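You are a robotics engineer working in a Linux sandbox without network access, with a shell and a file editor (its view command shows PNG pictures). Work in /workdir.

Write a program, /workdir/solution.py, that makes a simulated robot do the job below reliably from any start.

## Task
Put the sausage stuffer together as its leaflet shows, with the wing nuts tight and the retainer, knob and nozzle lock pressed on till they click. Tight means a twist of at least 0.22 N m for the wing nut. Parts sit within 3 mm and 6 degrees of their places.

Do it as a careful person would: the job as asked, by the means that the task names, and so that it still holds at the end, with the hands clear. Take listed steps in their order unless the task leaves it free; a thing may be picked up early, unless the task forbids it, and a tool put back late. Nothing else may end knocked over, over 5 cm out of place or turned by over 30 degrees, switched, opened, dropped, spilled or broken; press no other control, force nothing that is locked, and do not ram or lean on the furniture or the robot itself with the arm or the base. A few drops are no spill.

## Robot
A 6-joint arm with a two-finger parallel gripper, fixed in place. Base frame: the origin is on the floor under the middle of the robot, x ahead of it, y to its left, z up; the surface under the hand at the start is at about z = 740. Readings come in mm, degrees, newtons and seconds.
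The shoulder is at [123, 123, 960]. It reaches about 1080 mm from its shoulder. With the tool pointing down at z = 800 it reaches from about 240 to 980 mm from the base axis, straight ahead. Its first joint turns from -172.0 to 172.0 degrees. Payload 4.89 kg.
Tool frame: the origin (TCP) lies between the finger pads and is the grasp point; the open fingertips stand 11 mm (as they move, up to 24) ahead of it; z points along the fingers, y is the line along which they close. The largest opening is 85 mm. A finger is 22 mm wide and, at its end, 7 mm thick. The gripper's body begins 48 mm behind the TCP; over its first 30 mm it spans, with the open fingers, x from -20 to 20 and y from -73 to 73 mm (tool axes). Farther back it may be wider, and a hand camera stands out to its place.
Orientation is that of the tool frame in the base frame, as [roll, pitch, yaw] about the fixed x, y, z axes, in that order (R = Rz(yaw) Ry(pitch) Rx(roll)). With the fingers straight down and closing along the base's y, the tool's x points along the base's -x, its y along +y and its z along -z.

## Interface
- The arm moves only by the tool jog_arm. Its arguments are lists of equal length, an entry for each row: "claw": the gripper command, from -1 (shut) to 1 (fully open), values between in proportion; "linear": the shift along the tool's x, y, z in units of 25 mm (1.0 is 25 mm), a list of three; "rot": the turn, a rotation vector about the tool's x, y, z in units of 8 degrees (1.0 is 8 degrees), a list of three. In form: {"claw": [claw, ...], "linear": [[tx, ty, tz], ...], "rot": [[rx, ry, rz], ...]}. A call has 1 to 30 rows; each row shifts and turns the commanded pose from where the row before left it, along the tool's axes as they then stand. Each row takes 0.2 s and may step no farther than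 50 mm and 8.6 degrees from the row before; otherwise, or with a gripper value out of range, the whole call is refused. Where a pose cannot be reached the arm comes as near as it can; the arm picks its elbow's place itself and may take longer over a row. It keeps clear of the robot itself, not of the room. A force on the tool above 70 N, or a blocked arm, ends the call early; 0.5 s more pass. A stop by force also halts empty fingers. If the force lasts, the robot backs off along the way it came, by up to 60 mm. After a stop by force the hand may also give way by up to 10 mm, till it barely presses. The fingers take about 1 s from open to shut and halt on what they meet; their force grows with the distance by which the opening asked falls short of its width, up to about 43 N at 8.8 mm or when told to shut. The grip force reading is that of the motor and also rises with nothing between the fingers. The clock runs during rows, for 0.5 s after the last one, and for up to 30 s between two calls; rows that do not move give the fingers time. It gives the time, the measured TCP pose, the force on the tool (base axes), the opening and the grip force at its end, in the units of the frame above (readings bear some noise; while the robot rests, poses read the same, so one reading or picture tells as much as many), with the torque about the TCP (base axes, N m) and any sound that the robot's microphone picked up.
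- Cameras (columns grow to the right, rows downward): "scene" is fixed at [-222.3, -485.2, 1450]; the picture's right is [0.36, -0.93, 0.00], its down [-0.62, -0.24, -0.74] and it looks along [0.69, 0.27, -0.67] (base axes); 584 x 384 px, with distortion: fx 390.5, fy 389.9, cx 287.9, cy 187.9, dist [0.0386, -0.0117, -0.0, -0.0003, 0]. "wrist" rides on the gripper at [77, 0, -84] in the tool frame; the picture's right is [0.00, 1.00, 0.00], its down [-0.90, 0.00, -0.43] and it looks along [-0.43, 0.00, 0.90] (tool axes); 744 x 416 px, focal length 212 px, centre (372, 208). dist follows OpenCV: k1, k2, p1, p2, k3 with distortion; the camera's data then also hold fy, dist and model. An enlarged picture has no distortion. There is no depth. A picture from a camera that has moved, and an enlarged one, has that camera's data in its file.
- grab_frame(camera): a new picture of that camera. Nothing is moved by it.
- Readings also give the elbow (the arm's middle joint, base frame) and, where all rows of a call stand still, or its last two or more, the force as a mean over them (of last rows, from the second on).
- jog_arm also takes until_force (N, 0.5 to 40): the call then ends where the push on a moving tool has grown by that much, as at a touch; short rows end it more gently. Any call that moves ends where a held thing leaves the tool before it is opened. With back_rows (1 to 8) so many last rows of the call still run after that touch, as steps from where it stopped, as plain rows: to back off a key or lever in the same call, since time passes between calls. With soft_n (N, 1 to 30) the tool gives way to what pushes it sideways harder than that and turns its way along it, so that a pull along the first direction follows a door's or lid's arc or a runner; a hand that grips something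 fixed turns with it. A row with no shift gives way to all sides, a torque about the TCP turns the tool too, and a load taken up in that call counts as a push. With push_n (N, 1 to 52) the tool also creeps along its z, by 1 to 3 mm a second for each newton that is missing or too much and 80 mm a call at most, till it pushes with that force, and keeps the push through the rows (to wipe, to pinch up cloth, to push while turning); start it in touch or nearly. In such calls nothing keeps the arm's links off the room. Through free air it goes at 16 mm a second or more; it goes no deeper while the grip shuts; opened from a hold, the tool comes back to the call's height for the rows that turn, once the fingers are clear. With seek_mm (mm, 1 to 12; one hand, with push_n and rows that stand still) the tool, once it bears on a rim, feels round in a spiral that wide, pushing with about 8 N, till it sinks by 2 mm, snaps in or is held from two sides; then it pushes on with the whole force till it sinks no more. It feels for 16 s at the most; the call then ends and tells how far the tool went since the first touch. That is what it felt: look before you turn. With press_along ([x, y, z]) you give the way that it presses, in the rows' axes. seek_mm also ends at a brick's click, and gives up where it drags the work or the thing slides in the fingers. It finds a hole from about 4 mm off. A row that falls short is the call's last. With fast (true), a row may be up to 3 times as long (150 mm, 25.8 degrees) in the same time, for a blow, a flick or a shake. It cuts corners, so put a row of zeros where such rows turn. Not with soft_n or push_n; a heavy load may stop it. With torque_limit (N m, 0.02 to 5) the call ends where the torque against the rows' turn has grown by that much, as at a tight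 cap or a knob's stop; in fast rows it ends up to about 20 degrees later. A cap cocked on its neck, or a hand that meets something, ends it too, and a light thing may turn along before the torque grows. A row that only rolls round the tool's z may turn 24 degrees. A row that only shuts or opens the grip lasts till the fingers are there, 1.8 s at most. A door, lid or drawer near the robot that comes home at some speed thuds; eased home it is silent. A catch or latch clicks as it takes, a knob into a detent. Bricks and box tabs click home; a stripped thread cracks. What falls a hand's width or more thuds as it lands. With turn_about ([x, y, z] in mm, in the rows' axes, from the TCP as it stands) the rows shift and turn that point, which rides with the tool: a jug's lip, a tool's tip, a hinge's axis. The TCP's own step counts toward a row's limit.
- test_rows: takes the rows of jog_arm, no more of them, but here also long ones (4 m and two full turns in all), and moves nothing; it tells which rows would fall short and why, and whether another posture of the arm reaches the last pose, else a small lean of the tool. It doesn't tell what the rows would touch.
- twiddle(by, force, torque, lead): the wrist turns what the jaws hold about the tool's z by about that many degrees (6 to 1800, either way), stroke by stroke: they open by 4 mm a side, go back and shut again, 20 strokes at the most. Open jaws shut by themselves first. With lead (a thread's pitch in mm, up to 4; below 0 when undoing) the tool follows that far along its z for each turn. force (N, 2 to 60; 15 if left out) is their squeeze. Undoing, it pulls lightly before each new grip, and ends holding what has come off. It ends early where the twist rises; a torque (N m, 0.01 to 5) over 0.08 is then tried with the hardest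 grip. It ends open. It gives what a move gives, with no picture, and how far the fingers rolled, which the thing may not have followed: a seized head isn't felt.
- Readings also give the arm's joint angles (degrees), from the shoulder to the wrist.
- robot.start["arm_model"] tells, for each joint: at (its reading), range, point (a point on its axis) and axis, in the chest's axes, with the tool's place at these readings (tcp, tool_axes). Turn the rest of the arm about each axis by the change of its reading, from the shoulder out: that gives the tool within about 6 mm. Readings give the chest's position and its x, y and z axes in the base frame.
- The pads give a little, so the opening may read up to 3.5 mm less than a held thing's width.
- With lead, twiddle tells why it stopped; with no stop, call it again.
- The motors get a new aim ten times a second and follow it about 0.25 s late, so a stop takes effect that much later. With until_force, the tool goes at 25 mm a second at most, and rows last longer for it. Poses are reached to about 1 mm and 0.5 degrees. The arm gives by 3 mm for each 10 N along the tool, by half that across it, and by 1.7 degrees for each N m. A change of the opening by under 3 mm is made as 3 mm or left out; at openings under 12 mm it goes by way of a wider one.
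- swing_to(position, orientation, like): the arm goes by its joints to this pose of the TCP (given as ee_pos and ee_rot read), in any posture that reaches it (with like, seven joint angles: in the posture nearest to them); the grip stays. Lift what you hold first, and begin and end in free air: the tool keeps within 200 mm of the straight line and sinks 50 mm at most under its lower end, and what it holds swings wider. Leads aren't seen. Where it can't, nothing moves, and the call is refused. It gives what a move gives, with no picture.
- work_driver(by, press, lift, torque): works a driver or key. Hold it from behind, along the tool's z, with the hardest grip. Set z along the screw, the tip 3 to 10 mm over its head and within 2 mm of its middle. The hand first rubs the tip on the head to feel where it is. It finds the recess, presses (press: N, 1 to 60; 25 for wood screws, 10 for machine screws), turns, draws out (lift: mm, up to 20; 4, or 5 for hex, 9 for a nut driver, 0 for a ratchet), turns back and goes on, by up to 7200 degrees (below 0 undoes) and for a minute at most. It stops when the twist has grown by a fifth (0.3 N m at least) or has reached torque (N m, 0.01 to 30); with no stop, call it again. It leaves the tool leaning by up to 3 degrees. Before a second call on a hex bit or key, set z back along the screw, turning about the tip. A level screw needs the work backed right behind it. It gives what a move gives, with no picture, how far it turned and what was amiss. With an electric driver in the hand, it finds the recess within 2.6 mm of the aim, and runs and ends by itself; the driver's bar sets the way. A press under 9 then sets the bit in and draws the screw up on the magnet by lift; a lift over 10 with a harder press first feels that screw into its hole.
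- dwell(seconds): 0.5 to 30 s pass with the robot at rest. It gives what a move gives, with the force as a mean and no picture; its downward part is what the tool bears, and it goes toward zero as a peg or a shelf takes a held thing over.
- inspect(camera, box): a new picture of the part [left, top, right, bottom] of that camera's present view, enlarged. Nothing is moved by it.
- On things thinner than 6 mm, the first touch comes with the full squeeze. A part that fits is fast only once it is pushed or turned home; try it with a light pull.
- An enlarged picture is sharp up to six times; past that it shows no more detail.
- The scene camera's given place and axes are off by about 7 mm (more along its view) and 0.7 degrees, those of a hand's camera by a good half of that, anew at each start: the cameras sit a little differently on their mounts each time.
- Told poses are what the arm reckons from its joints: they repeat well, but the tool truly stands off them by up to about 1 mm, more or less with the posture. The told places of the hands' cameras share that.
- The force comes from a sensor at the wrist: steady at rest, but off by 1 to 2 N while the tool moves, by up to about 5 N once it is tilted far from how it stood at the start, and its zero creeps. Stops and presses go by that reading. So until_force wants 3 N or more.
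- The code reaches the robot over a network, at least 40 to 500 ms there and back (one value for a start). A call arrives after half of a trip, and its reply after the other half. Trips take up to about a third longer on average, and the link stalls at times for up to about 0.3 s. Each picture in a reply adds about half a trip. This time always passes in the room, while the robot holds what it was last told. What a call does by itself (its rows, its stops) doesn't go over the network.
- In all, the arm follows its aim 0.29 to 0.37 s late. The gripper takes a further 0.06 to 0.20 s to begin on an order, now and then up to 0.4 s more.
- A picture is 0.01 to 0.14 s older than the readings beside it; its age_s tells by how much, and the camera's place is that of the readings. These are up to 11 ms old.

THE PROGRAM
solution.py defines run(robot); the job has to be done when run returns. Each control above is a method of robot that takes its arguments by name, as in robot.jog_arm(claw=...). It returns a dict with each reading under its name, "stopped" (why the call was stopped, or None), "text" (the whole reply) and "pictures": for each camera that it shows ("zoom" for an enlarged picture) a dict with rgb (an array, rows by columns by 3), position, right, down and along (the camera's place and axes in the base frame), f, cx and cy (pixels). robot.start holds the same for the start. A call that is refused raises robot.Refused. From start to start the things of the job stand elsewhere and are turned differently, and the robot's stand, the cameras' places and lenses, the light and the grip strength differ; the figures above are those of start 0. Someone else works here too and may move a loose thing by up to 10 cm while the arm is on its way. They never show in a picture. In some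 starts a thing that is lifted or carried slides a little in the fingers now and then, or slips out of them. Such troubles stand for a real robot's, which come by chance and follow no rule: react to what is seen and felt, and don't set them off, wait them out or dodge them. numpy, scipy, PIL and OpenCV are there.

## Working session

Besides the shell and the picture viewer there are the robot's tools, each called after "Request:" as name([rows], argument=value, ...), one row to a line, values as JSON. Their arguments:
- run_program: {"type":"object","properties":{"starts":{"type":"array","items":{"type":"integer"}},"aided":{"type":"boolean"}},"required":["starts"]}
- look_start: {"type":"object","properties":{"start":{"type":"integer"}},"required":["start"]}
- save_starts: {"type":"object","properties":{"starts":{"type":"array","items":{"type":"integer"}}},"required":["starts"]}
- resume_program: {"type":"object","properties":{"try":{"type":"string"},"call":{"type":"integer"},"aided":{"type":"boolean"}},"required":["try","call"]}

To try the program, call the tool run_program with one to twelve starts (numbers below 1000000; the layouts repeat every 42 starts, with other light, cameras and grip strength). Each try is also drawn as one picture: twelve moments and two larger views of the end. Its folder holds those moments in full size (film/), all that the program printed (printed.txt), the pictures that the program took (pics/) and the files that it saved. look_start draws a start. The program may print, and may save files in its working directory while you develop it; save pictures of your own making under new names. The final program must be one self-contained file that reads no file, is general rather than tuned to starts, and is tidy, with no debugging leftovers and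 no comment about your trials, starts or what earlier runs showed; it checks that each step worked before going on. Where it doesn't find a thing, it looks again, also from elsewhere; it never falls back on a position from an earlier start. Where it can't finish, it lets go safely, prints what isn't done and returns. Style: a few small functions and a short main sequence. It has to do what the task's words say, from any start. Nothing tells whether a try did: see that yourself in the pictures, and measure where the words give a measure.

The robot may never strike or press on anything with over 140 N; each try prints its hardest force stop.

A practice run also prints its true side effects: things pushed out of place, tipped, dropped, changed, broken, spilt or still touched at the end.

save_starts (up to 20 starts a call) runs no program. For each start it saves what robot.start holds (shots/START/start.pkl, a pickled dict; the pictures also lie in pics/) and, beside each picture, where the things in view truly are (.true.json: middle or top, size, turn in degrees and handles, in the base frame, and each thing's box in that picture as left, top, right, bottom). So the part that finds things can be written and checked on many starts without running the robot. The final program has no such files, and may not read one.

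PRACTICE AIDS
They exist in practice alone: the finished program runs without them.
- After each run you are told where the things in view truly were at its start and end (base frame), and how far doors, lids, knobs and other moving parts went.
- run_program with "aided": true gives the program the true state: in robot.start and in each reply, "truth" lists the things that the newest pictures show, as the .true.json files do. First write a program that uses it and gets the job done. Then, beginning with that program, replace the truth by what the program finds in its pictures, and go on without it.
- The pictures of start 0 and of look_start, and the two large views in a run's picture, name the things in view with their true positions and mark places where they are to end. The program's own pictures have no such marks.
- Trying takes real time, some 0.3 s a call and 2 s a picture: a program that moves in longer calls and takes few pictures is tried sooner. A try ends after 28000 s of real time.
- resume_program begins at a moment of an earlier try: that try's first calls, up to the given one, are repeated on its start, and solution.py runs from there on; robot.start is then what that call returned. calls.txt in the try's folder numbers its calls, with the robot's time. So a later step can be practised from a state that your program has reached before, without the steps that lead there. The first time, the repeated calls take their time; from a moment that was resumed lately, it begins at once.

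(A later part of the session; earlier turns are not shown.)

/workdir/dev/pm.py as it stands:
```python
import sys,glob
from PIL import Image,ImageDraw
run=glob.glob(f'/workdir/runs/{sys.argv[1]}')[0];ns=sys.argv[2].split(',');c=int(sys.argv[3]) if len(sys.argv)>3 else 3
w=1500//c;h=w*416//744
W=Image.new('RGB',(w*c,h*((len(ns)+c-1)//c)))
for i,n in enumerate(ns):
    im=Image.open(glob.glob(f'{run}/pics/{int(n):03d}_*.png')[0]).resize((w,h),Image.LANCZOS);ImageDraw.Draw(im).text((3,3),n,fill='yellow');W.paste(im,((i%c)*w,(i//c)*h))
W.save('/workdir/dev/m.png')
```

View /workdir/dev/m.png

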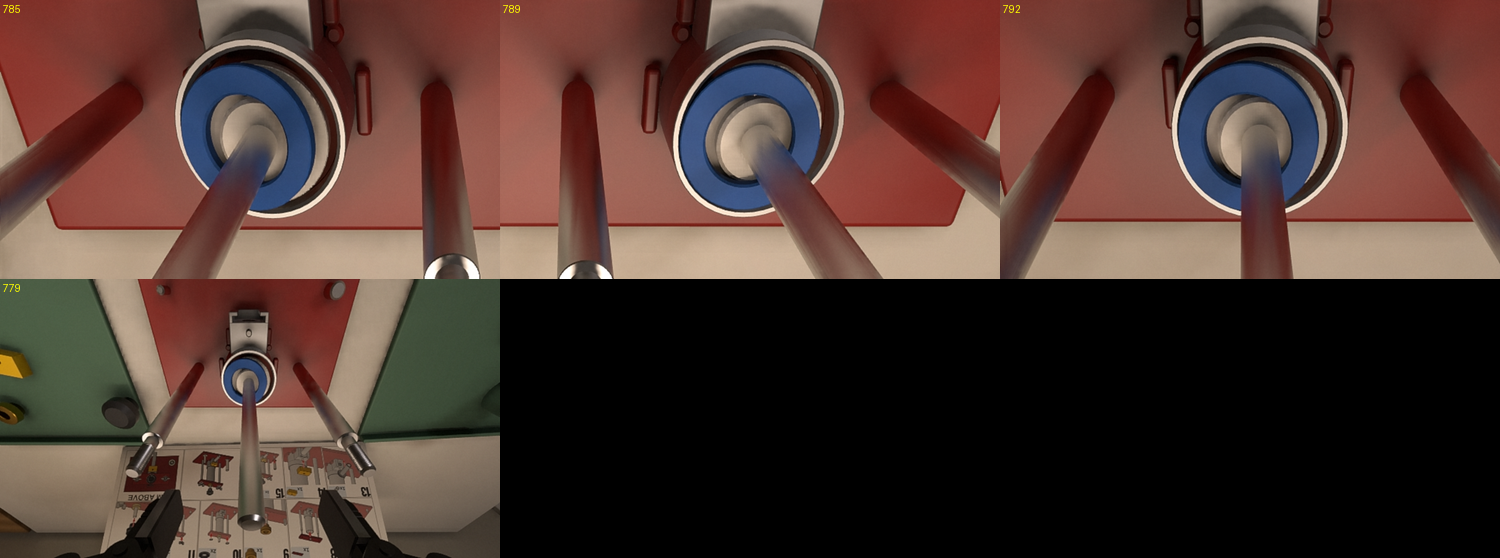

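```bash
cd /workdir/dev; cat src/g_world.py; cat rp.py; cat t52.py; cat build.py; cat x_steps.py
```

```text
# ---------------------------------------------------------------- keeping clear

class World:
    """What is known to stand on the table. `tried` are tool poses at which the present step has been attempted."""

    def __init__(self):
        self.base, self.mats, self.fixtures, self.parts, self.fitted, self.tried = None, {}, [], [], [], []

    def stand_base(self, base):
        self.base = base
        self.fixtures = [(BASE, base), (LEAFLET, base @ LEAFLET_POSE), (TABLE, raised(base, TABLE_TOP - PLATE_TOP))]

    def loose(self, kind=None):
        return [part for part in self.parts if part not in self.fitted and kind in (None, part.kind)]

    def missing(self):
        return [kind for kind in KINDS if sum(part.kind is kind for part in self.parts) < kind.count]

    def admits(self, part):
        """Whether a part of this kind is missing, and no other is known to be in its place."""
        return part.kind in self.missing() and not any(part.overlaps(other.shape, other.pose) for other in self.parts)

    def ledges(self):
        """Places on the fitted parts where a dropped one could come to rest."""
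        return [carry(part.pose, place) for part in self.fitted for place in LEDGES.get(part.kind, ())]

    def things(self, ignore=()):
        return self.fixtures + [(part.shape, part.pose) for part in self.parts if part not in ignore]

    def rest(self, part):
        """Set a loose part down on what it stands on. Of two ends that are alike, call the upper or nearer one its top."""
        if part.reversible and part.pose[:3, 2] @ (Z - 0.3 * unit(part.centre * [1, 1, 0])) < 0:
            part.swap_ends()
        height = self.landing(part.pose, np.c_[part.shape.skin, 0 * part.shape.skin[:, 0]], self.parts, 2)
        if abs(height) < 2:
            part.pose = raised(part.pose, height)

    def room(self, poses, spheres, ignore=(), limit=15.0):
        """For each pose, the least distance (up to `limit`) between the things and balls that ride with it."""
        poses = np.asarray(poses)
        centres = spheres[:, :3] @ poses[:, :3, :3].transpose(0, 2, 1) + poses[:, None, :3, 3]
        return self.gaps(centres, spheres[:, 3], ignore, limit).min(1)

    def landing(self, pose, spheres, ignore, span):
        """The height, up to `span` over or under the pose, at which balls that come down with it first touch."""
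        heights = np.linspace(span, -span, 41)
        return max(heights[self.room([raised(pose, height) for height in heights], spheres, ignore, 1) <= 0], default=-span)

    def headway(self, pose, spheres, part):
        """How far balls that ride with the pose have to rise to be clear of all but the part."""
        heights = np.arange(0, 320, 4)
        return max(heights[self.room([raised(pose, height) for height in heights], spheres, [part]) < 13], default=-4) + 4

    def gaps(self, centres, radii, ignore=(), limit=15.0):
        gaps, radii = np.full(centres.shape[:-1], float(limit)), np.broadcast_to(radii, centres.shape[:-1])
        for shape, pose in self.things(ignore):
            offsets = centres - carry(pose, shape.centre)
            near = np.einsum("...i,...i", offsets, offsets) < (shape.reach + radii + limit) ** 2
            if near.any():
                gaps[near] = np.minimum(gaps[near], shape.distance(carry(inverse(pose), centres[near])) - radii[near])
        return gaps


class Pilot:
    """Takes the hand from place to place without touching anything."""

    def __init__(self, arm, world):
        self.arm, self.chain, self.world = arm, arm.chain, world

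    def link_room(self, joints):
        """The least distance between the things and the arm's links from the elbow on."""
        places = self.chain.links(joints)[1][1:]
        centres = np.vstack([np.linspace(a, b, 5) for a, b in zip(places, places[1:])])
        return self.world.gaps(centres, 62, [self.arm.load], 30).min()

    def posture(self, pose):
        """Joint angles for the pose if they keep the arm well clear of the robot itself and of all else, or None."""
        joints = self.chain.joints(pose)
        if joints is None or joints[0] < -106 or joints[2] < 14 or not 25 < joints[4] < 146:
            return None
        if (joints < self.chain.limits[:, 0] + 4).any() or (joints > self.chain.limits[:, 1] - 4).any():
            return None
        wrist = self.chain.links(joints)[1][2]
        if norm(wrist[:2]) < 265 and wrist[2] < self.chain.root[2] - 50:
            return None
        return joints if self.link_room(joints) > 10 else None

    def within_reach(self, pose):
        """The pose, drawn towards the robot as far as it takes to reach it."""
        inward = unit((self.chain.root - pose[:3, 3]) * [1, 1, 0])
        for distance in range(0, 400, 10):
            joints = self.chain.joints(frame(distance * inward) @ pose)
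            if joints is not None and joints[2] > 16:
                return frame(distance * inward) @ pose
        raise Trouble("a place is out of reach")

    def bulk(self):
        """Balls that fill the hand and outline its load."""
        spheres, load = hand_balls(round(self.arm.gap)), self.arm.load
        if load:
            return np.vstack([spheres, np.c_[carry(self.arm.hold, load.shape.dots[:, :3]), load.shape.dots[:, 3]]])
        return spheres

    def above(self, pose):
        """The lowest pose straight over this one from which the hand is free to move sideways."""
        return raised(pose, self.world.headway(pose, self.bulk(), self.arm.load))

    def route(self, start, end):
        """The lowest clear way from start to end: up, across and down. None if there is none."""
        for level in min(start[2, 3], end[2, 3]) + np.arange(0, 400, 25):
            a, b = (self.within_reach(raised(pose, max(0, level - pose[2, 3]))) for pose in (start, end))
            across = self.arm.sweep(a, b)
            hand_room = self.world.room(tween([start, a, *across, end], 8), self.bulk(), [self.arm.load]).min()
            if hand_room > 10 and all(self.link_room(self.chain.joints(pose)) > 22 for pose in across[:-1]):
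                return [a, *across, end]
        return None

    def travel(self, end):
        """Rise clear, go to the pose, which lies in free air, and come to rest there. Returns whether there was a way."""
        start = self.above(self.arm.aim)
        path = self.route(start, end) if self.posture(end) is not None else None
        if path is None or not self.arm.can_follow([start, *path]):
            return False
        if self.arm.follow([start, *path], pause=3)["stopped"]:
            raise Trouble(f"the arm was stopped on its way: {self.arm.reading['stopped']}")
        return True

    def climb(self, pose):
        """Go to a point over the pose that is higher than any loose part can reach, if there is a way."""
        self.travel(self.above(self.within_reach(raised(pose, max(0, MAT_TOP + 250 - pose[2, 3])))))
"""offline replay helpers for un-aided runs"""
import sys,glob,json,pickle,numpy as np,types
sys.path.insert(0,'/workdir')
from solution import *
from PIL import Image
np.set_printoptions(suppress=True,precision=1,linewidth=200)
class Replay:
    def __init__(s,run,base_xy,yaw=-135):
        s.run=glob.glob(f'/workdir/runs/{run}')[0];s.mount=CAMERA_MOUNT
        s.nums=sorted(int(j.split('/')[-1].split('_')[0]) for j in glob.glob(s.run+'/pics/*zoom.json'))
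        base=frame((*base_xy,755.3),turn(yaw*Z));views=[s.view(n,carry(base,(0,-25,70))) for n in s.nums[:7]]
        e=types.SimpleNamespace(mount=CAMERA_MOUNT);s.base=Eye.calibrate(e,base,views);s.mount=e.mount
        print('base',s.base[:3,3],agreement(BASE,s.base,views))
    def pic(s,n):
        d=json.load(open(f'{s.run}/pics/{n:03d}_zoom.json'));d['rgb']=np.array(Image.open(f'{s.run}/pics/{n:03d}_zoom.png').convert('RGB'));return d
    def tool(s,n):
        d=s.pic(n);return frame(d['position'],Rotation.from_matrix(np.array([d['right'],d['down'],d['along']]).T).as_matrix())@inverse(CAMERA_MOUNT)
    def view(s,n,target,gap=85,blockers=()):
        T=s.tool(n);return View(s.pic(n),T,s.mount,[(finger_shape(gap),T),*blockers],norm(carry(inverse(T@s.mount),target)))
def draw(view,shape,poses):
    im=view.rgb.copy()
    for pose,col in zip(poses,[(255,255,0),(255,0,255),(0,255,255),(0,255,0)]):
        k=view.visible(shape,pose)
        if len(k):
            for p in view.project(shape,pose,k)[1]: cv2.circle(im,tuple(np.round(p).astype(int).clip(-1e4,1e4).astype(int).tolist()),1,col,-1)
    return im
def sheet(ims,c=2,name='m.png'):
    w=1488//c;h=w*416//744
    W=Image.new('RGB',(w*c,h*((len(ims)+c-1)//c)))
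    for i,im in enumerate(ims): W.paste(Image.fromarray(im).resize((w,h),Image.LANCZOS),((i%c)*w,(i//c)*h))
    W.save('/workdir/dev/'+name)
from rp import *
R=Replay('036_start32',(699.5,-346))
st=pickle.load(open('/workdir/shots/32/start.pkl','rb'))
arm=Arm(types.SimpleNamespace(start=st));ch=arm.chain
w=World();w.stand_base(R.base);base=R.base
views=[R.view(n,R.tool(n)[:3,3]-300*Z) for n in R.nums[7:31]];find_mat(w,-1,views)
views=[R.view(n,R.tool(n)[:3,3]-300*Z) for n in R.nums[31:55]];find_mat(w,1,views)
for k,p,y in ((CUP,(0,0,0),0),(HEAD,(0,0,157),0),(BUSH,(0,0,159),0),(BARREL,(0,0,37),0),(PLUNGER,(0,0,37),0),(NUT,(62,0,172),125),(NUT,(-62,0,172),279)): w.parts.append(Part(k,base@frame(p)@spin(y)))
w.fitted=list(w.parts)
vs=[R.view(n,np.array([835,-145,770.])) for n in (1489,1492)]
best=max((refined(KNOB,frame((835,-145,770),turn(t*np.array([-.26,.96,0])))@frame(-KNOB.shape.centre),vs) for t in (60,90,110,-60,-90,-110)),key=lambda p:p.score)
print(best.score,best.centre,best.pose[:3,2]);w.parts.append(best)
pl=Pilot(arm,w);arm.aim=R.tool(1492);arm.gap=85
job=Job.__new__(Job);job.arm,job.world,job.pilot,job.detoured=arm,w,pl,3
np.set_printoptions(precision=0)
for rep in range(3):
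    plan,direct=job.plan(best,STEPS[12]);print(direct,plan.cost,plan.pick[:3,3],plan.pick[:3,2]*100,plan.pick[:3,0]*100)
    start=pl.above(arm.aim);end=pl.above(raised(plan.pick,40))
    for level in min(start[2,3],end[2,3])+np.arange(0,150,25):
        A,B=(pl.within_reach(raised(p,max(0,level-p[2,3]))) for p in (start,end));ac=arm.sweep(A,B)
        print(round(level),len(ac),'hand',w.room(tween([start,A,*ac,end],8),pl.bulk()).min().round(1),'links',np.array([pl.link_room(ch.joints(p)) for p in ac]))
    w.tried.append(plan.pick)
import sys,glob
src=''.join(open(p).read() for p in sorted(glob.glob('/workdir/dev/src/*.py'))).rstrip('\n')+'\n'
if len(sys.argv)>1:
    R=None
    if len(sys.argv)>3:
        import pickle
        d=glob.glob(f'/workdir/runs/{sys.argv[2]}*')[0];R=pickle.load(open(f'{d}/state{sys.argv[3]}.pkl','rb'))
        L=[l.split() for l in open(d+'/calls.txt') if l[0].isdigit()]
        print('resume',d,'call',[l[0] for l in L if abs(float(l[1])-R['time'])<.06])
    src+='\n\nRESUME='+repr(R)+'\nCACHE='+open('/workdir/dev/cache.txt').read()+'\n'+open('/workdir/dev/harness.py').read()+'\n'+open(sys.argv[1]).read()
else:
    src=''.join(l for l in src.splitlines(True) if not l.rstrip().endswith('#dev'))
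open('/workdir/solution.py','w').write(src)
compile(src,'solution.py','exec')
def run(robot):
    cv2.setNumThreads(1)
    global JOB
    first=0
    try:
        if RESUME: job,first=resumed(robot)
        else:
            JOB=job=Job(robot);job.prepare()
            LOG('missing',[k.name for k in job.world.missing()])
        for k in range(first,17):
            CURRENT[0]=STEPS[k].kind.name
            save_state(job,k);LOG('==',k,STEPS[k].kind.name,job.arm.reading['time'],'cpu',round(time.process_time()));job.install(STEPS[k])
        save_state(job,17);LOG('ALL DONE',job.arm.reading['time'],'cpu',round(time.process_time()))
    except Exception: traceback.print_exc()
    JOB.withdraw()
    LOG('\n'*3+' '*3000)
```

```bash
cd /workdir/runs; for d in 038_*; do echo "== $d  $(tail -1 $d/calls.txt)"; [ $d != 038_start139 ] && cat $d/printed.txt; done; cat ../dev/path.py; cat ../dev/track.py
```

```text
== 038_start126  1618 2442.2 s jog_arm
Trying again: the outlet cup is not where it should be.
Trying again: the gasket slipped out of the fingers.
The sausage stuffer is put together.
== 038_start127  1616 2298.0 s jog_arm
Trying again: the wing nut does not go in.
The sausage stuffer is put together.
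== 038_start129  1438 2258.8 s jog_arm
The sausage stuffer is put together.
== 038_start134  1623 2307.4 s jog_arm
Trying again: the palm knob has been moved.
Trying again: the wing nut slipped out of the fingers.
The sausage stuffer is put together.
== 038_start137  1575 2612.3 s jog_arm
Trying again: the fingers did not get hold of the wing nut.
Trying again: the steel nozzle gave way as it was gripped.
Trying again: the wide nozzle has been moved.
The sausage stuffer is put together.
== 038_start139  745 988.0 s jog_arm
== 038_start142  1829 2494.4 s jog_arm
Trying again: the thin nozzle has been moved.
Trying again: the wide nozzle has been moved.
The sausage stuffer is put together.
== 038_start145  1720 2385.2 s jog_arm
Trying again: the fingers did not get hold of the wing nut.
Trying again: the wing nut slipped out of the fingers.
Trying again: the wing nut slipped out of the fingers.
The sausage stuffer is put together.
== 038_start40  2135 3657.1 s jog_arm
Trying again: the outlet cup does not sit in the fingers as it should.
Trying again: the outlet cup is not where it should be.
Trying again: the outlet cup does not go in.
Trying again: the fingers did not get hold of the wing nut.
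Trying again: the fingers did not get hold of the wing nut.
The sausage stuffer is put together.
== 038_start41  1998 2910.5 s jog_arm
Trying again: the cross head slipped out of the fingers.
Trying again: the wing nut slipped out of the fingers.
Trying again: the wing nut does not sit in the fingers as it should.
Trying again: the fingers met something on their way down.
Trying again: the palm knob has been moved.
The sausage stuffer is put together.
import sys,glob,json,numpy as np
sys.path.insert(0,'/workdir')
import solution as S
run=glob.glob(f'/workdir/runs/{sys.argv[1]}')[0];t0,t1=float(sys.argv[2]),float(sys.argv[3]);P=np.array(eval(sys.argv[4]),float)
calls=[l.split() for l in open(run+'/calls.txt') if l[0].isdigit()]
shots=[c for c in calls if c[3] in('inspect','grab_frame')]
js=[j for j in sorted(glob.glob(run+'/pics/*.json'),key=lambda s:int(s.split('/')[-1].split('_')[0])) if not j.split('/')[-1].startswith('000')]
print(len(shots),len(js))
np.set_printoptions(suppress=True,precision=0)
for c,j in zip(shots,js):
    if t0<=float(c[1])<=t1:
        d=json.load(open(j));cam=S.frame(d['position'],np.array([d['right'],d['down'],d['along']]).T);T=cam@S.inverse(S.CAMERA_MOUNT)
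        b=S.hand_balls(85);dist=(S.norm(S.carry(T,b[:,:3])-P)-b[:,3]).min()
        print(c[0],c[1],j.split('/')[-1][:-5],T[:3,3],'z',(T[:3,2]*100),'x',T[:3,0]*100,'dist',round(dist))
import sys,glob,json,numpy as np
from PIL import Image,ImageDraw
run=glob.glob(f'/workdir/runs/{sys.argv[1]}')[0];P=np.array(eval(sys.argv[2]),float);a,b=int(sys.argv[3]),int(sys.argv[4])
R=float(sys.argv[5]) if len(sys.argv)>5 else 90
out=[]
for j in sorted(glob.glob(run+'/pics/*.json'),key=lambda s:int(s.split('/')[-1].split('_')[0])):
    n=int(j.split('/')[-1].split('_')[0])
    if not a<=n<=b: continue
    d=json.load(open(j))
    if 'f' not in d: continue
    l=np.array([d['right'],d['down'],d['along']])@(P-d['position'])
    if l[2]<20: continue
    u=d['f']*l[:2]/l[2]+[d['cx'],d['cy']];im=Image.open(j[:-4]+'png');r=R*d['f']/l[2]
    if 0<u[0]<im.size[0] and 0<u[1]<im.size[1]:
        c=im.crop((int(u[0]-r),int(u[1]-r),int(u[0]+r),int(u[1]+r))).resize((200,200));ImageDraw.Draw(c).text((2,2),j.split('/')[-1][:-5],fill='yellow');out.append(c)
print(len(out))
if len(out)>40: out=[out[int(i)] for i in np.linspace(0,len(out)-1,40)]
W=Image.new('RGB',(1600,200*((len(out)+7)//8)))
for i,c in enumerate(out): W.paste(c,((i%8)*200,(i//8)*200))
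W.save('/workdir/dev/m.png')
```

```bash
cd /workdir/dev; cat harness.py; cat src/c_arm.py
```

```text
import pickle, time, traceback
np.set_printoptions(suppress=True,linewidth=200,precision=2)
KIND={k.name:k for k in KINDS}
def cached(robot):
    if RESUME: return RESUME
    return CACHE.get(str(np.round(robot.start['pictures']['scene']['position']).astype(int).tolist()))
def from_cache(robot, world, eye):
    C=cached(robot);eye.mount=np.array(C['mount']);base=np.array(C['base'])
    world.stand_base(base);world.mats={1:np.array(C['mats'][0]),-1:np.array(C['mats'][1])};world.fixtures+=[(MAT,world.mats[1]),(MAT,world.mats[-1]),(STANDS,world.mats[1]),(RAILS,world.mats[-1])]
    world.parts=[Part(KIND[n],np.array(P)) for n,P in C['parts']]
    return base
class _Dump:
    n=0
    def append(s,e):
        s.n+=1
        with open('dump.pkl','ab') as f: pickle.dump(e,f)
DUMP=_Dump()
def LOG(*a): print(*a,flush=True)
def pack(v): return dict(jpg=cv2.imencode('.jpg',v.rgb,[cv2.IMWRITE_JPEG_QUALITY,97,cv2.IMWRITE_JPEG_SAMPLING_FACTOR,cv2.IMWRITE_JPEG_SAMPLING_FACTOR_444])[1],f=v.f,centre=v.centre,pose=v.pose,tool=v.tool,shrink=v.shrink)
def delta(a,b,tool,shape):
    R=tool[:3,:3]; return np.r_[R.T@(carry(b,shape.centre)-carry(a,shape.centre)), R.T@np.degrees(np.cross(a[:3,2],b[:3,2]))].round(1)
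def SEEN(tag,hand,part,seen,views):
    LOG(f'  #{DUMP.n} {tag} {part.kind.name} {seen.score:.2f} moved',(seen.centre-part.centre).round(1),'tilt',round(angle_between(seen.pose[:3,2],Z),1),'at',carry(inverse(hand.world.fixtures[0][1]),seen.pose[:3,3]).round(1),TRUE(hand,seen))
    DUMP.append((tag,part.kind.name,seen.pose,hand.arm.gap,[pack(v) for v in views]))
def WATCH(hand,part,view,seen,scores):
    T=hand.arm.pose
    LOG(f'  #{DUMP.n} watch',scores.round(2),delta(T@hand.sight,T@seen,T,part.shape),'gap',hand.arm.gap,hand.arm.reading['finger_force'],TRUE(hand,part))
    DUMP.append(('watch',part.kind.name,T@seen,hand.arm.gap,[pack(view)]))
_last={}
def SPY(eye,reply):
    eye.last=reply
    for u in reply.get('truth',[]):
        n=u['name'];c=np.array(u['centre']);old=_last.setdefault(n,[])
        if all(norm(c-o)>4 for o in old):
            if len(old)>=(KIND[n].count if n in KIND else 1) and n!=CURRENT[0]: LOG('  !! MOVED',n,old[-1],c,'tilt',u['tilt'],'t',eye.arm.reading['time'],'hand',eye.arm.pose[:3,3].round())
            old.append(c)
CURRENT=[None]
def dump(): pass

def save_state(job,k):
    r=lambda P:np.round(P,6).tolist();w=job.world
    pickle.dump(dict(step=k,time=job.arm.reading['time'],claw=job.arm.claw,base=r(w.base),mount=r(job.hand.eye.mount),mats=[r(w.mats[1]),r(w.mats[-1])],load=(w.parts.index(job.arm.load),r(job.arm.hold)) if job.arm.load else None,parts=[(p.kind.name,r(p.pose)) for p in w.parts],fitted=[w.parts.index(p) for p in w.fitted]),open(f'state{k}.pkl','wb'))
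def resumed(robot):
    job=Job(robot);from_cache(robot,job.world,job.hand.eye);C=cached(robot)
    job.world.fitted=[job.world.parts[i] for i in C.get('fitted',[])];job.arm.claw=C.get('claw',1.)
    if C.get('load'): job.arm.load=job.world.parts[C['load'][0]];job.arm.hold=np.array(C['load'][1])
    global JOB;JOB=job
    return job,C.get('step',0)
def TRUE(hand,part):
    T=[u for u in hand.eye.last.get('truth',[]) if u['name']==part.kind.name]
    if not T: return 'unseen'
    u=min(T,key=lambda u:norm(np.array(u['centre'])-part.centre))
    return f"TRUE-est {(np.array(u['centre'])-part.centre).round(1)} tilt {u['tilt']}/{angle_between(part.pose[:3,2],Z):.0f}"

# ---------------------------------------------------------------- the arm

class Chain:
    """Kinematics of the arm in its elbow-up posture, with the lengths taken from the arm model."""

    def __init__(self, start):
        model = start["arm_model"]
        points = np.array(model["point"]) + start["chest position"]
        side = np.array(model["axis"][1])
        flat = points - np.outer(points @ side, side)
        self.root, self.offset = points[0], (points[5] - points[0]) @ side
        self.upper, self.fore = norm(flat[3] - flat[1]), norm(flat[4] - flat[3])
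        wrist = points[5] + np.array(model["axis"][5]) * ((points[6] - points[5]) @ model["axis"][5])
        self.link = norm(wrist - points[5])
        self.tool = norm(np.add(model["tcp"], start["chest position"]) - wrist)
        self.limits = np.delete(np.array(model["range"], float), 2, axis=0)

    def joints(self, pose):
        """Joint angles that reach the pose, or None."""
        x_axis, z_axis = pose[:3, 0], pose[:3, 2]
        wrist = pose[:3, 3] - self.tool * z_axis - self.root
        square = wrist[0] ** 2 + wrist[1] ** 2 - self.offset ** 2
        if square < 100 ** 2:
            return None
        base = heading(wrist) - heading([np.sqrt(square), self.offset])
        out, side = turn(base * Z).T[:2]
        link = unit(np.cross(z_axis, side))
        ahead, up = np.sqrt(square) - self.link * link @ out, wrist[2] - self.link * link[2]
        cosine = (ahead ** 2 + up ** 2 - self.upper ** 2 - self.fore ** 2) / (2 * self.upper * self.fore)
        if abs(cosine) > 1:
            return None
        bend = np.arccos(cosine)
        shoulder = heading([up, ahead]) - heading([self.upper + self.fore * cosine, self.fore * np.sin(bend)])
        elbow = np.degrees(bend)
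        return np.array([base, shoulder, elbow, shoulder + elbow - heading([link @ out, -link[2]]),
                         90 + heading([z_axis @ np.cross(side, link), -z_axis @ side]),
                         heading([-link @ x_axis, -np.cross(z_axis, link) @ x_axis])])

    def links(self, joints):
        """The tool's pose, and the places of the shoulder, the elbow and the three wrist joints."""
        base, shoulder, elbow, pitch, yaw, roll = joints
        axes = turn(base * Z)
        elbow_at = self.root + axes @ turn(shoulder * Y) @ (self.upper * Z)
        first = elbow_at + axes @ turn((shoulder + elbow) * Y) @ (self.fore * Z)
        second = first + self.offset * axes[:, 1]
        axes = axes @ turn((shoulder + elbow - pitch) * Y)
        third = second + self.link * axes[:, 0]
        axes = axes @ turn((90 - yaw) * X) @ turn(180 * Y) @ turn(roll * Z)
        return frame(third + self.tool * axes[:, 2], axes), np.array([self.root, elbow_at, first, second, third])


class Arm:
    """Moves the tool through poses.

    `aim` is the pose last commanded, `load` the part held at `hold`, and `clicked` whether something has snapped home.
    """

    def __init__(self, robot):
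        self.robot, self.chain, self.claw = robot, Chain(robot.start), 1.0
        self.load, self.hold, self.clicked = None, None, False
        self.note(robot.start)
        self.aim = self.pose

    def note(self, reading):
        self.reading, self.gap = reading, reading["finger_gap"]
        self.pose = frame(reading["ee_pos"], Rotation.from_euler("xyz", reading["ee_rot"], degrees=True).as_matrix())
        self.joints = np.delete(reading["joint angles"], 2)
        self.clicked |= "snap" in str(reading.get("heard"))
        if self.load:
            self.load.pose = self.pose @ self.hold
            if "left the tool" in (reading["stopped"] or ""):
                self.aim = self.pose
                raise Lost(self.unload(), "slipped out of the fingers")
        return reading

    def unload(self):
        """Take note that the part is held no longer. Returns the part."""
        part, self.load = self.load, None
        part.shape = part.kind.shape
        return part

    @staticmethod
    def steps(start, poses, stride, swing=8.0):
        """Rows (shift, turn) that lead straight from pose to pose."""
        rows = []
        for end in poses:
            shift, rotation = end[:3, 3] - start[:3, 3], twist(inverse(start) @ end)
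            count = int(np.ceil(max(norm(shift) / stride, norm(rotation) / swing, 0.1)))
            rows += [((start[:3, :3] @ turn(rotation * i / count)).T @ shift / count, rotation / count)
                     for i in range(count)]
            start = end
        return rows

    def arguments(self, rows):
        return dict(claw=[self.claw] * len(rows), linear=[(shift / 25).tolist() for shift, _ in rows],
                    rot=[(rotation / 8).tolist() for _, rotation in rows])

    def follow(self, poses, stride=48.0, pause=0, **options):
        """Go through the poses, then stand for `pause` rows. Returns the last reading."""
        rows = self.steps(self.aim, poses, stride) + [(0 * Z, 0 * Z)] * pause
        for first in range(0, len(rows), 30):
            self.note(self.robot.jog_arm(**self.arguments(rows[first:first + 30]), **options))
            if self.reading["stopped"]:
                break
        self.aim = poses[-1] if poses else self.aim
        miss = inverse(self.aim) @ self.pose
        if self.reading["stopped"] or norm(miss[:3, 3]) > 3 or norm(twist(miss)) > 1.5:
            self.aim = self.pose
        return self.reading

    def shift(self, offset, **options):
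        """Move by the offset from where the tool really is."""
        self.aim = frame(self.pose[:3, 3], self.aim[:3, :3])
        return self.follow([frame(offset) @ self.aim], **options)

    def settle(self, place, point=0 * Z):
        """Bring a point that rides with the tool as near to the place as the arm's small steps allow."""
        for tolerance in (0.3, 0.4, 0.5, 0.6):
            miss = place - carry(self.pose, point)
            if norm(miss * [1, 1, 0.7]) > tolerance:
                self.shift(miss, pause=2)

    def roll(self, angle, swing=23.0, **options):
        """Turn the tool about its own z."""
        self.aim = self.aim @ spin(angle)
        self.note(self.robot.jog_arm(**self.arguments(self.steps(np.eye(4), [spin(angle / 2), spin(angle)], 1, swing)), **options))
        self.aim = self.pose if self.reading["stopped"] else frame(self.pose[:3, 3], self.aim[:3, :3])
        return self.reading

    def can_follow(self, poses):
        """Whether the robot itself sees no bar to going through the poses."""
        keep = np.unique(np.linspace(0, len(poses) - 1, min(len(poses), 30)).round().astype(int))
        rows = self.steps(self.aim, [poses[i] for i in keep], 1e4, 360)
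        return "would fall short" not in self.robot.test_rows(**self.arguments(rows))

    def sweep(self, start, end):
        """Poses on the way from start to end with all joints turning evenly."""
        a, b = self.chain.joints(start), self.chain.joints(end)
        count = int(np.ceil(max(norm(end[:3, 3] - start[:3, 3]) / 40, np.abs(b - a).max() / 7, 1)))
        while True:
            poses = [self.chain.links(a + (b - a) * (i + 1) / count)[0] for i in range(count)]
            if len(self.steps(start, poses, 48)) == count:
                return poses
            count += 1

    def open_to(self, *gaps):
        """Bring the fingers to each of these openings in turn."""
        claws, still = np.clip(np.array(gaps) / 42.6 - 1, -1, 1).tolist(), [[0, 0, 0]] * len(gaps)
        self.claw = claws[-1]
        return self.note(self.robot.jog_arm(claw=claws, linear=still, rot=still))

    def grip(self, width):
        """Shut on a thing of this width, in small steps so as not to flick it away."""
        return self.open_to(*[gap for gap in width + np.array([6.5, 3, -0.5, -4]) if gap > 12], width - 10)
```

```bash
cd /workdir/dev; python3 - <<'E'
import json,glob
print(open('/workdir/shots/40/pics/000_scene.true.json').read()[:1500] if glob.glob('/workdir/shots/40/pics/*') else glob.glob('/workdir/shots/40/*'))
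E
python3 path.py 038_start40 230 1500 0,0,0 | cut -c1-110 | awk 'NR%2==1' | head -100
```

```text
[]
562 562
155 234.6 180_zoom [ 605. -455.  998.] z [-29.  29. -91.] x [-65.  64.  41.] dist 1237
157 235.7 182_zoom [ 605. -455.  998.] z [-29.  29. -91.] x [-65.  64.  41.] dist 1237
159 236.7 184_zoom [ 605. -455.  998.] z [-29.  29. -91.] x [-65.  64.  41.] dist 1237
163 241.7 189_zoom [ 421. -639.  997.] z [-29.  29. -91.] x [-65.  64.  41.] dist 1240
165 242.7 191_zoom [ 421. -639.  997.] z [-29.  29. -91.] x [-65.  64.  41.] dist 1239
167 243.6 193_zoom [ 421. -639.  997.] z [-29.  29. -91.] x [-65.  64.  41.] dist 1240
171 249.5 197_zoom [ 293. -510. 1041.] z [ 16. -16. -97.] x [-69.  69. -23.] dist 1176
173 250.6 199_zoom [ 293. -510. 1041.] z [ 16. -16. -97.] x [-69.  69. -23.] dist 1176
175 251.6 201_zoom [ 293. -510. 1041.] z [ 16. -16. -97.] x [-69.  69. -23.] dist 1176
182 292.1 209_zoom [ 721. -110. 1042.] z [ 16. -16. -97.] x [-69.  69. -23.] dist 1242
184 293.2 211_zoom [ 721. -110. 1042.] z [ 16. -16. -97.] x [-69.  69. -23.] dist 1242
186 294.3 213_zoom [ 721. -110. 1042.] z [ 16. -16. -97.] x [-69.  69. -23.] dist 1242
190 299.7 218_zoom [ 804. -228. 1005.] z [-19.  19. -96.] x [-68.  68.  27.] dist 1280
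192 300.7 220_zoom [ 804. -228. 1005.] z [-19.  19. -96.] x [-68.  68.  27.] dist 1280
194 301.8 222_zoom [ 804. -228. 1005.] z [-19.  19. -96.] x [-68.  68.  27.] dist 1280
196 302.8 224_zoom [ 804. -228. 1005.] z [-19.  19. -96.] x [-68.  68.  27.] dist 1280
200 307.6 228_zoom [ 665. -423.  998.] z [-29.  29. -91.] x [-65.  64.  41.] dist 1253
202 308.8 230_zoom [ 665. -423.  998.] z [-29.  29. -91.] x [-65.  64.  41.] dist 1253
204 309.8 232_zoom [ 665. -423.  998.] z [-29.  29. -91.] x [-65.  64.  41.] dist 1253
208 315.9 237_zoom [ 537. -295. 1042.] z [ 17. -16. -97.] x [-69.  69. -23.] dist 1188
210 317.0 239_zoom [ 537. -295. 1042.] z [ 17. -16. -97.] x [-69.  69. -23.] dist 1188
212 318.1 241_zoom [ 537. -295. 1042.] z [ 17. -16. -97.] x [-69.  69. -23.] dist 1188
214 319.1 243_zoom [ 537. -295. 1042.] z [ 17. -16. -97.] x [-69.  69. -23.] dist 1188
221 358.4 251_zoom [ 752.  -50. 1043.] z [ 16. -16. -97.] x [-69.  69. -23.] dist 1255
223 359.4 253_zoom [ 752.  -50. 1042.] z [ 16. -16. -97.] x [-69.  69. -23.] dist 1255
225 360.5 255_zoom [ 752.  -50. 1042.] z [ 16. -16. -97.] x [-69.  69. -23.] dist 1255
229 366.3 259_zoom [ 829. -187. 1003.] z [-21.  21. -95.] x [-67.  67.  30.] dist 1286
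231 367.4 261_zoom [ 829. -187. 1003.] z [-21.  21. -95.] x [-67.  67.  30.] dist 1286
233 368.4 263_zoom [ 829. -187. 1003.] z [-21.  21. -95.] x [-67.  67.  30.] dist 1286
237 372.9 268_zoom [ 910.  -20. 1018.] z [  -5.    5. -100.] x [-71.  70.   7.] dist 1331
239 374.0 270_zoom [ 910.  -20. 1018.] z [  -5.    5. -100.] x [-71.  70.   7.] dist 1331
241 375.0 272_zoom [ 910.  -20. 1018.] z [  -5.    5. -100.] x [-71.  70.   7.] dist 1331
245 379.4 276_zoom [ 936.  133. 1042.] z [ 16. -16. -97.] x [-69.  69. -23.] dist 1369
247 380.3 278_zoom [ 936.  133. 1042.] z [ 16. -16. -97.] x [-69.  69. -23.] dist 1369
249 381.4 280_zoom [ 936.  133. 1042.] z [ 16. -16. -97.] x [-69.  69. -23.] dist 1369
255 419.4 287_zoom [1020.    9. 1001.] z [ 46. -46. -76.] x [-54.  54. -65.] dist 1363
264 431.7 296_zoom [978. -34. 899.] z [ 46. -46. -76.] x [-54.  54. -65.] dist 1257
273 444.2 306_zoom [1063.   51.  847.] z [ 46. -46. -76.] x [-54.  54. -65.] dist 1288
279 452.1 312_zoom [1021.    9.  847.] z [ 46. -46. -76.] x [-54.  54. -65.] dist 1253
288 465.0 322_zoom [978. -33. 899.] z [ 46. -46. -76.] x [-54.  54. -65.] dist 1257
297 477.5 331_zoom [1064.   51.  847.] z [ 46. -46. -76.] x [-54.  54. -65.] dist 1288
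303 485.6 338_zoom [1021.    9.  847.] z [ 46. -46. -76.] x [-54.  54. -65.] dist 1253
312 498.2 347_zoom [979. -34. 899.] z [ 46. -46. -76.] x [-54.  54. -65.] dist 1257
321 510.8 356_zoom [1062.   58.  845.] z [ 46. -46. -76.] x [-54.  54. -65.] dist 1286
327 518.6 363_zoom [1019.   16.  845.] z [ 46. -46. -76.] x [-54.  54. -65.] dist 1251
334 531.5 370_zoom [ 533. -460. 1042.] z [ 16. -17. -97.] x [-69.  69. -23.] dist 1242
336 532.6 372_zoom [ 533. -460. 1042.] z [ 16. -17. -97.] x [-69.  69. -23.] dist 1242
338 533.7 374_zoom [ 533. -460. 1042.] z [ 16. -17. -97.] x [-69.  69. -23.] dist 1242
342 539.0 379_zoom [ 631. -540. 1009.] z [-14.  14. -98.] x [-69.  69.  20.] dist 1291
344 540.0 381_zoom [ 631. -540. 1009.] z [-14.  14. -98.] x [-69.  69.  20.] dist 1291
346 541.1 383_zoom [ 631. -540. 1009.] z [-14.  14. -98.] x [-69.  69.  20.] dist 1291
350 546.2 387_zoom [ 439. -711. 1012.] z [-10.  10. -99.] x [-70.  70.  15.] dist 1292
352 547.2 389_zoom [ 439. -711. 1012.] z [-10.  10. -99.] x [-70.  70.  15.] dist 1292
354 548.3 391_zoom [ 439. -711. 1012.] z [-10.  10. -99.] x [-70.  70.  15.] dist 1292
358 553.7 395_zoom [ 349. -644. 1042.] z [ 17. -16. -97.] x [-68.  69. -23.] dist 1252
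360 554.8 397_zoom [ 349. -644. 1042.] z [ 17. -16. -97.] x [-68.  69. -23.] dist 1252
362 555.9 399_zoom [ 349. -644. 1042.] z [ 17. -16. -97.] x [-68.  69. -23.] dist 1252
369 596.0 407_zoom [ 526. -199. 1042.] z [ 16. -16. -97.] x [-69.  69. -23.] dist 1161
371 597.0 409_zoom [ 526. -199. 1042.] z [ 16. -16. -97.] x [-69.  69. -23.] dist 1161
373 598.1 411_zoom [ 526. -199. 1042.] z [ 16. -16. -97.] x [-69.  69. -23.] dist 1161
377 603.5 415_zoom [ 654. -327.  998.] z [-29.  29. -91.] x [-65.  64.  41.] dist 1217
379 604.5 417_zoom [ 654. -327.  998.] z [-29.  29. -91.] x [-65.  64.  41.] dist 1217
381 605.5 419_zoom [ 654. -327.  998.] z [-29.  29. -91.] x [-65.  64.  41.] dist 1217
385 610.6 423_zoom [ 470. -511.  998.] z [-29.  29. -91.] x [-65.  64.  41.] dist 1203
387 611.6 425_zoom [ 470. -511.  998.] z [-29.  29. -91.] x [-65.  64.  41.] dist 1203
389 612.6 427_zoom [ 470. -511.  998.] z [-29.  29. -91.] x [-65.  64.  41.] dist 1203
393 618.0 432_zoom [ 342. -383. 1041.] z [ 16. -16. -97.] x [-69.  69. -23.] dist 1146
395 619.1 434_zoom [ 342. -383. 1041.] z [ 16. -16. -97.] x [-69.  69. -23.] dist 1146
397 620.0 436_zoom [ 342. -383. 1041.] z [ 16. -16. -97.] x [-69.  69. -23.] dist 1146
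404 658.2 444_zoom [ 307. -460. 1041.] z [ 16. -16. -97.] x [-69.  69. -23.] dist 1161
406 659.4 446_zoom [ 307. -460. 1041.] z [ 16. -16. -97.] x [-69.  69. -23.] dist 1161
408 660.4 448_zoom [ 307. -460. 1041.] z [ 16. -16. -97.] x [-69.  69. -23.] dist 1161
412 666.1 452_zoom [ 435. -588.  997.] z [-29.  29. -91.] x [-65.  64.  41.] dist 1221
414 667.1 454_zoom [ 435. -588.  997.] z [-29.  29. -91.] x [-65.  64.  41.] dist 1221
416 668.2 456_zoom [ 435. -588.  997.] z [-29.  29. -91.] x [-65.  64.  41.] dist 1221
420 673.2 460_zoom [ 248. -757.  999.] z [-26.  26. -93.] x [-66.  66.  37.] dist 1253
422 674.2 462_zoom [ 248. -757.  999.] z [-26.  26. -93.] x [-66.  66.  37.] dist 1253
424 675.3 464_zoom [ 248. -757.  999.] z [-26.  26. -93.] x [-66.  66.  37.] dist 1253
428 681.1 468_zoom [ 123. -644. 1041.] z [ 16. -16. -97.] x [-69.  69. -23.] dist 1202
430 682.1 470_zoom [ 123. -644. 1041.] z [ 16. -16. -97.] x [-69.  69. -23.] dist 1202
432 683.2 472_zoom [ 123. -644. 1041.] z [ 16. -16. -97.] x [-69.  69. -23.] dist 1202
439 724.7 480_zoom [ 625. -100. 1041.] z [ 17. -16. -97.] x [-69.  69. -23.] dist 1191
441 725.8 482_zoom [ 625. -100. 1041.] z [ 17. -16. -97.] x [-69.  69. -23.] dist 1191
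443 726.9 484_zoom [ 625. -100. 1041.] z [ 17. -16. -97.] x [-69.  69. -23.] dist 1191
447 732.5 488_zoom [ 753. -228.  997.] z [-29.  29. -91.] x [-64.  65.  41.] dist 1245
449 733.7 490_zoom [ 753. -228.  997.] z [-29.  29. -91.] x [-64.  65.  41.] dist 1245
451 734.8 492_zoom [ 753. -228.  997.] z [-29.  29. -91.] x [-64.  65.  41.] dist 1245
455 739.5 496_zoom [ 870.  -51. 1006.] z [-18.  18. -97.] x [-68.  68.  25.] dist 1298
457 740.6 498_zoom [ 870.  -51. 1006.] z [-18.  18. -97.] x [-68.  69.  25.] dist 1298
459 741.7 500_zoom [ 870.  -51. 1006.] z [-18.  18. -97.] x [-68.  68.  25.] dist 1298
463 746.9 504_zoom [ 808.   84. 1041.] z [ 16. -16. -97.] x [-69.  69. -23.] dist 1285
465 747.9 506_zoom [ 808.   84. 1041.] z [ 16. -16. -97.] x [-69.  69. -23.] dist 1285
467 748.9 508_zoom [ 808.   84. 1041.] z [ 16. -16. -97.] x [-69.  69. -23.] dist 1285
473 786.6 515_zoom [1021.   11. 1000.] z [ 45. -45. -77.] x [-54.  54. -64.] dist 1364
482 799.0 524_zoom [1022.   11.  845.] z [ 45. -45. -77.] x [-54.  54. -64.] dist 1254
491 812.0 533_zoom [1022.   10.  846.] z [ 45. -45. -77.] x [-54.  54. -64.] dist 1254
500 834.9 543_zoom [1003.    7.  854.] z [ 41. -12. -91.] x [91.  7. 40.] dist 1288
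512 859.6 555_zoom [1003.    6.  797.] z [ 42. -10. -90.] x [91.  7. 41.] dist 1248
523 885.8 567_zoom [1010.    2.  833.] z [ 17.   3. -99.] x [84. 52. 16.] dist 1276
```

```bash
cd /workdir/dev; python3 path.py 038_start40 780 1500 0,0,0 | cut -c1-100; python3 pm.py 038_start40 287,312,338,363,524,533,543,555,567 
```

```text
562 562
472 786.0 514_zoom [1021.   11. 1000.] z [ 45. -45. -77.] x [-54.  54. -64.] dist 1364
473 786.6 515_zoom [1021.   11. 1000.] z [ 45. -45. -77.] x [-54.  54. -64.] dist 1364
479 795.1 521_zoom [979. -32. 897.] z [ 45. -45. -77.] x [-54.  54. -64.] dist 1258
482 799.0 524_zoom [1022.   11.  845.] z [ 45. -45. -77.] x [-54.  54. -64.] dist 1254
488 808.0 530_zoom [979. -32. 897.] z [ 45. -45. -77.] x [-54.  54. -64.] dist 1258
491 812.0 533_zoom [1022.   10.  846.] z [ 45. -45. -77.] x [-54.  54. -64.] dist 1254
497 831.2 540_zoom [1004.  -53.  893.] z [ 41. -12. -91.] x [91.  7. 40.] dist 1317
500 834.9 543_zoom [1003.    7.  854.] z [ 41. -12. -91.] x [91.  7. 40.] dist 1288
503 843.4 546_zoom [1003.    6.  854.] z [ 41. -11. -91.] x [91.  7. 40.] dist 1288
512 859.6 555_zoom [1003.    6.  797.] z [ 42. -10. -90.] x [91.  7. 41.] dist 1248
520 882.1 564_zoom [980.  54. 833.] z [ 17.   3. -99.] x [84. 52. 16.] dist 1256
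523 885.8 567_zoom [1010.    2.  833.] z [ 17.   3. -99.] x [84. 52. 16.] dist 1276
530 899.0 574_zoom [ 752.  -49. 1041.] z [ 17. -16. -97.] x [-68.  69. -23.] dist 1253
531 899.5 575_zoom [ 752.  -49. 1041.] z [ 17. -16. -97.] x [-68.  69. -23.] dist 1253
532 900.1 576_zoom [ 752.  -49. 1041.] z [ 17. -16. -97.] x [-68.  69. -23.] dist 1253
533 900.6 577_zoom [ 752.  -49. 1041.] z [ 17. -16. -97.] x [-68.  69. -23.] dist 1253
534 901.0 578_zoom [ 752.  -49. 1041.] z [ 17. -16. -97.] x [-68.  69. -23.] dist 1253
535 901.5 579_zoom [ 752.  -49. 1041.] z [ 17. -16. -97.] x [-68.  69. -23.] dist 1253
538 906.8 582_zoom [ 828. -186. 1002.] z [-21.  21. -95.] x [-67.  68.  30.] dist 1285
539 907.3 583_zoom [ 828. -186. 1002.] z [-21.  21. -95.] x [-67.  68.  30.] dist 1285
540 907.8 584_zoom [ 828. -186. 1002.] z [-21.  21. -95.] x [-67.  68.  30.] dist 1285
541 908.4 585_zoom [ 828. -186. 1002.] z [-21.  21. -95.] x [-67.  68.  30.] dist 1285
542 908.9 586_zoom [ 828. -186. 1002.] z [-21.  21. -95.] x [-67.  68.  30.] dist 1285
543 909.4 587_zoom [ 828. -186. 1002.] z [-21.  21. -95.] x [-67.  68.  30.] dist 1285
546 913.5 590_zoom [ 909.  -20. 1017.] z [  -4.    4. -100.] x [-70.  71.   6.] dist 1330
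547 914.0 591_zoom [ 909.  -20. 1017.] z [  -4.    4. -100.] x [-70.  71.   6.] dist 1330
548 914.5 592_zoom [ 909.  -20. 1017.] z [  -4.    4. -100.] x [-70.  71.   6.] dist 1330
549 915.0 593_zoom [ 909.  -20. 1017.] z [  -4.    4. -100.] x [-70.  71.   6.] dist 1330
550 915.6 594_zoom [ 909.  -20. 1017.] z [  -4.    4. -100.] x [-70.  71.   6.] dist 1330
551 916.1 595_zoom [ 909.  -20. 1017.] z [  -4.    4. -100.] x [-70.  71.   6.] dist 1330
554 920.0 598_zoom [ 936.  134. 1041.] z [ 16. -16. -97.] x [-69.  69. -23.] dist 1369
555 920.5 600_zoom [ 936.  134. 1041.] z [ 16. -16. -97.] x [-69.  69. -23.] dist 1369
556 921.0 601_zoom [ 936.  134. 1041.] z [ 16. -16. -97.] x [-69.  69. -23.] dist 1369
557 921.6 602_zoom [ 936.  134. 1041.] z [ 16. -16. -97.] x [-69.  69. -23.] dist 1369
558 922.1 603_zoom [ 936.  134. 1041.] z [ 16. -16. -97.] x [-69.  69. -23.] dist 1369
559 922.6 604_zoom [ 936.  134. 1041.] z [ 16. -16. -97.] x [-69.  69. -23.] dist 1369
564 959.6 609_zoom [1017.   22. 1000.] z [ 46. -46. -76.] x [-54.  54. -65.] dist 1361
565 960.1 610_zoom [1017.   22. 1000.] z [ 46. -46. -76.] x [-54.  54. -65.] dist 1361
571 968.4 616_zoom [1060.   64.  844.] z [ 46. -46. -76.] x [-54.  54. -65.] dist 1285
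574 972.6 620_zoom [975. -20. 889.] z [ 46. -46. -76.] x [-54.  54. -65.] dist 1248
577 976.2 623_zoom [1017.   21.  845.] z [ 46. -46. -76.] x [-54.  54. -65.] dist 1251
583 994.5 629_zoom [989.  58. 822.] z [ 17.  -1. -98.] x [-90. -42. -15.] dist 1255
586 998.1 632_zoom [1014.    2.  818.] z [ 17.  -1. -99.] x [-90. -41. -15.] dist 1269
589 1009.5 635_zoom [1014.    2.  818.] z [ 17.   0. -98.] x [-89. -42. -16.] dist 1269
596 1021.3 643_zoom [1014.    2.  779.] z [ 18.   0. -98.] x [-89. -42. -16.] dist 1241
600 1026.2 647_zoom [1015.    2.  793.] z [ 18.   0. -98.] x [-89. -42. -16.] dist 1252
603 1031.0 650_zoom [906.  48. 805.] z [ 27.  15. -95.] x [-83. -47. -31.] dist 1170
615 1049.9 662_zoom [905.  47. 792.] z [ 27.  15. -95.] x [-83. -47. -31.] dist 1160
643 1092.0 691_zoom [906.  49. 792.] z [ 27.  15. -95.] x [-83. -47. -31.] dist 1160
670 1132.9 719_zoom [903.  48. 792.] z [ 27.  15. -95.] x [-83. -47. -31.] dist 1158
698 1186.8 747_zoom [989.  56. 836.] z [ 18.   0. -98.] x [-89. -43. -16.] dist 1263
701 1190.7 750_zoom [1014.    2.  836.] z [ 18.   0. -98.] x [-89. -43. -16.] dist 1281
704 1203.5 754_zoom [1014.    2.  817.] z [ 17.   1. -99.] x [-89. -43. -16.] dist 1269
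712 1216.5 762_zoom [1015.    2.  781.] z [ 17.   2. -99.] x [-89. -43. -16.] dist 1245
716 1221.5 766_zoom [1015.    1.  796.] z [ 17.   1. -99.] x [-89. -43. -16.] dist 1254
719 1226.0 769_zoom [913.  43. 809.] z [ 15.  27. -95.] x [-47. -83. -31.] dist 1179
731 1245.1 781_zoom [913.  43. 795.] z [ 15.  27. -95.] x [-47. -83. -31.] dist 1170
739 1258.3 789_zoom [862.  73. 830.] z [ 15.  27. -95.] x [-47. -83. -31.] dist 1158
742 1262.5 792_zoom [967.  14. 829.] z [ 15.  27. -95.] x [-47. -83. -31.] dist 1231
745 1266.2 796_zoom [914.  44. 830.] z [ 15.  27. -95.] x [-47. -83. -31.] dist 1194
752 1281.3 803_zoom [968.  16. 822.] z [   0.    0. -100.] x [50. 86.  0.] dist 1228
755 1285.5 806_zoom [864.  76. 822.] z [   0.    0. -100.] x [50. 86.  0.] dist 1155
758 1289.2 809_zoom [916.  47. 818.] z [  -0.    0. -100.] x [50. 86.  0.] dist 1188
761 1293.8 812_zoom [916.  47. 778.] z [   0.    0. -100.] x [50. 86.  0.] dist 1161
770 1307.4 821_zoom [916.  46. 779.] z [  -0.    0. -100.] x [49. 87.  0.] dist 1162
774 1312.4 825_zoom [916.  46. 809.] z [  -0.    0. -100.] x [49. 87.  0.] dist 1182
777 1318.8 828_zoom [ 700. -276.  928.] z [  -0.    1. -100.] x [-27.  96.   1.] dist 1159
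792 1355.4 844_zoom [ 758. -259.  925.] z [  -0.    0. -100.] x [-27.  96.   0.] dist 1186
795 1359.2 847_zoom [ 642. -291.  925.] z [  -0.    0. -100.] x [-27.  96.   0.] dist 1129
798 1362.7 850_zoom [ 700. -274.  925.] z [  -0.    0. -100.] x [-27.  96.   0.] dist 1157
808 1380.8 860_zoom [906. 122. 821.] z [  -1.   -1. -100.] x [-23.  97.  -1.] dist 1185
811 1384.8 863_zoom [790.  95. 821.] z [  -1.   -1. -100.] x [-23.  97.  -1.] dist 1101
814 1388.6 866_zoom [848. 108. 821.] z [  -1.   -1. -100.] x [-23.  97.  -1.] dist 1143
817 1393.1 869_zoom [849. 108. 781.] z [   0.   -0. -100.] x [-30.  95.  -0.] dist 1115
826 1406.6 878_zoom [849. 107. 781.] z [   0.   -0. -100.] x [-30.  95.  -0.] dist 1115
830 1411.6 883_zoom [849. 107. 796.] z [   0.   -0. -100.] x [-30.  95.  -0.] dist 1125
833 1418.4 886_zoom [ 700. -275.  841.] z [   1.    0. -100.] x [ -0. 100.   0.] dist 1089
843 1434.3 896_zoom [ 760. -274.  856.] z [   1.    0. -100.] x [ -0. 100.   0.] dist 1136
846 1438.2 899_zoom [ 640. -274.  880.] z [   0.    0. -100.] x [ -0. 100.   0.] dist 1085
849 1441.7 902_zoom [ 700. -274.  856.] z [   0.    0. -100.] x [ -0. 100.   0.] dist 1100
854 1450.9 907_zoom [ 874. -130.  999.] z [  -0.   -0. -100.] x [  8. 100.  -0.] dist 1294
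855 1451.4 908_zoom [ 874. -130.  999.] z [  -0.   -0. -100.] x [  8. 100.  -0.] dist 1294
861 1459.8 914_zoom [ 934. -135.  956.] z [  -0.   -0. -100.] x [  8. 100.  -0.] dist 1301
864 1464.4 917_zoom [ 814. -125.  956.] z [  -0.   -0. -100.] x [  8. 100.  -0.] dist 1222
867 1468.0 920_zoom [ 874. -130.  955.] z [  -0.   -0. -100.] x [  8. 100.  -0.] dist 1260
870 1472.5 923_zoom [ 874. -130.  916.] z [   0.   -0. -100.] x [  6. 100.  -0.] dist 1231
877 1482.9 930_zoom [ 874. -130.  916.] z [   0.   -0. -100.] x [  6. 100.  -0.] dist 1231
881 1487.9 935_zoom [ 875. -130.  931.] z [   0.   -0. -100.] x [  6. 100.  -0.] dist 1243
884 1493.8 938_zoom [ 700. -274.  987.] z [  -0.    0. -100.] x [  0. 100.   0.] dist 1203
```

View /workdir/dev/m.png

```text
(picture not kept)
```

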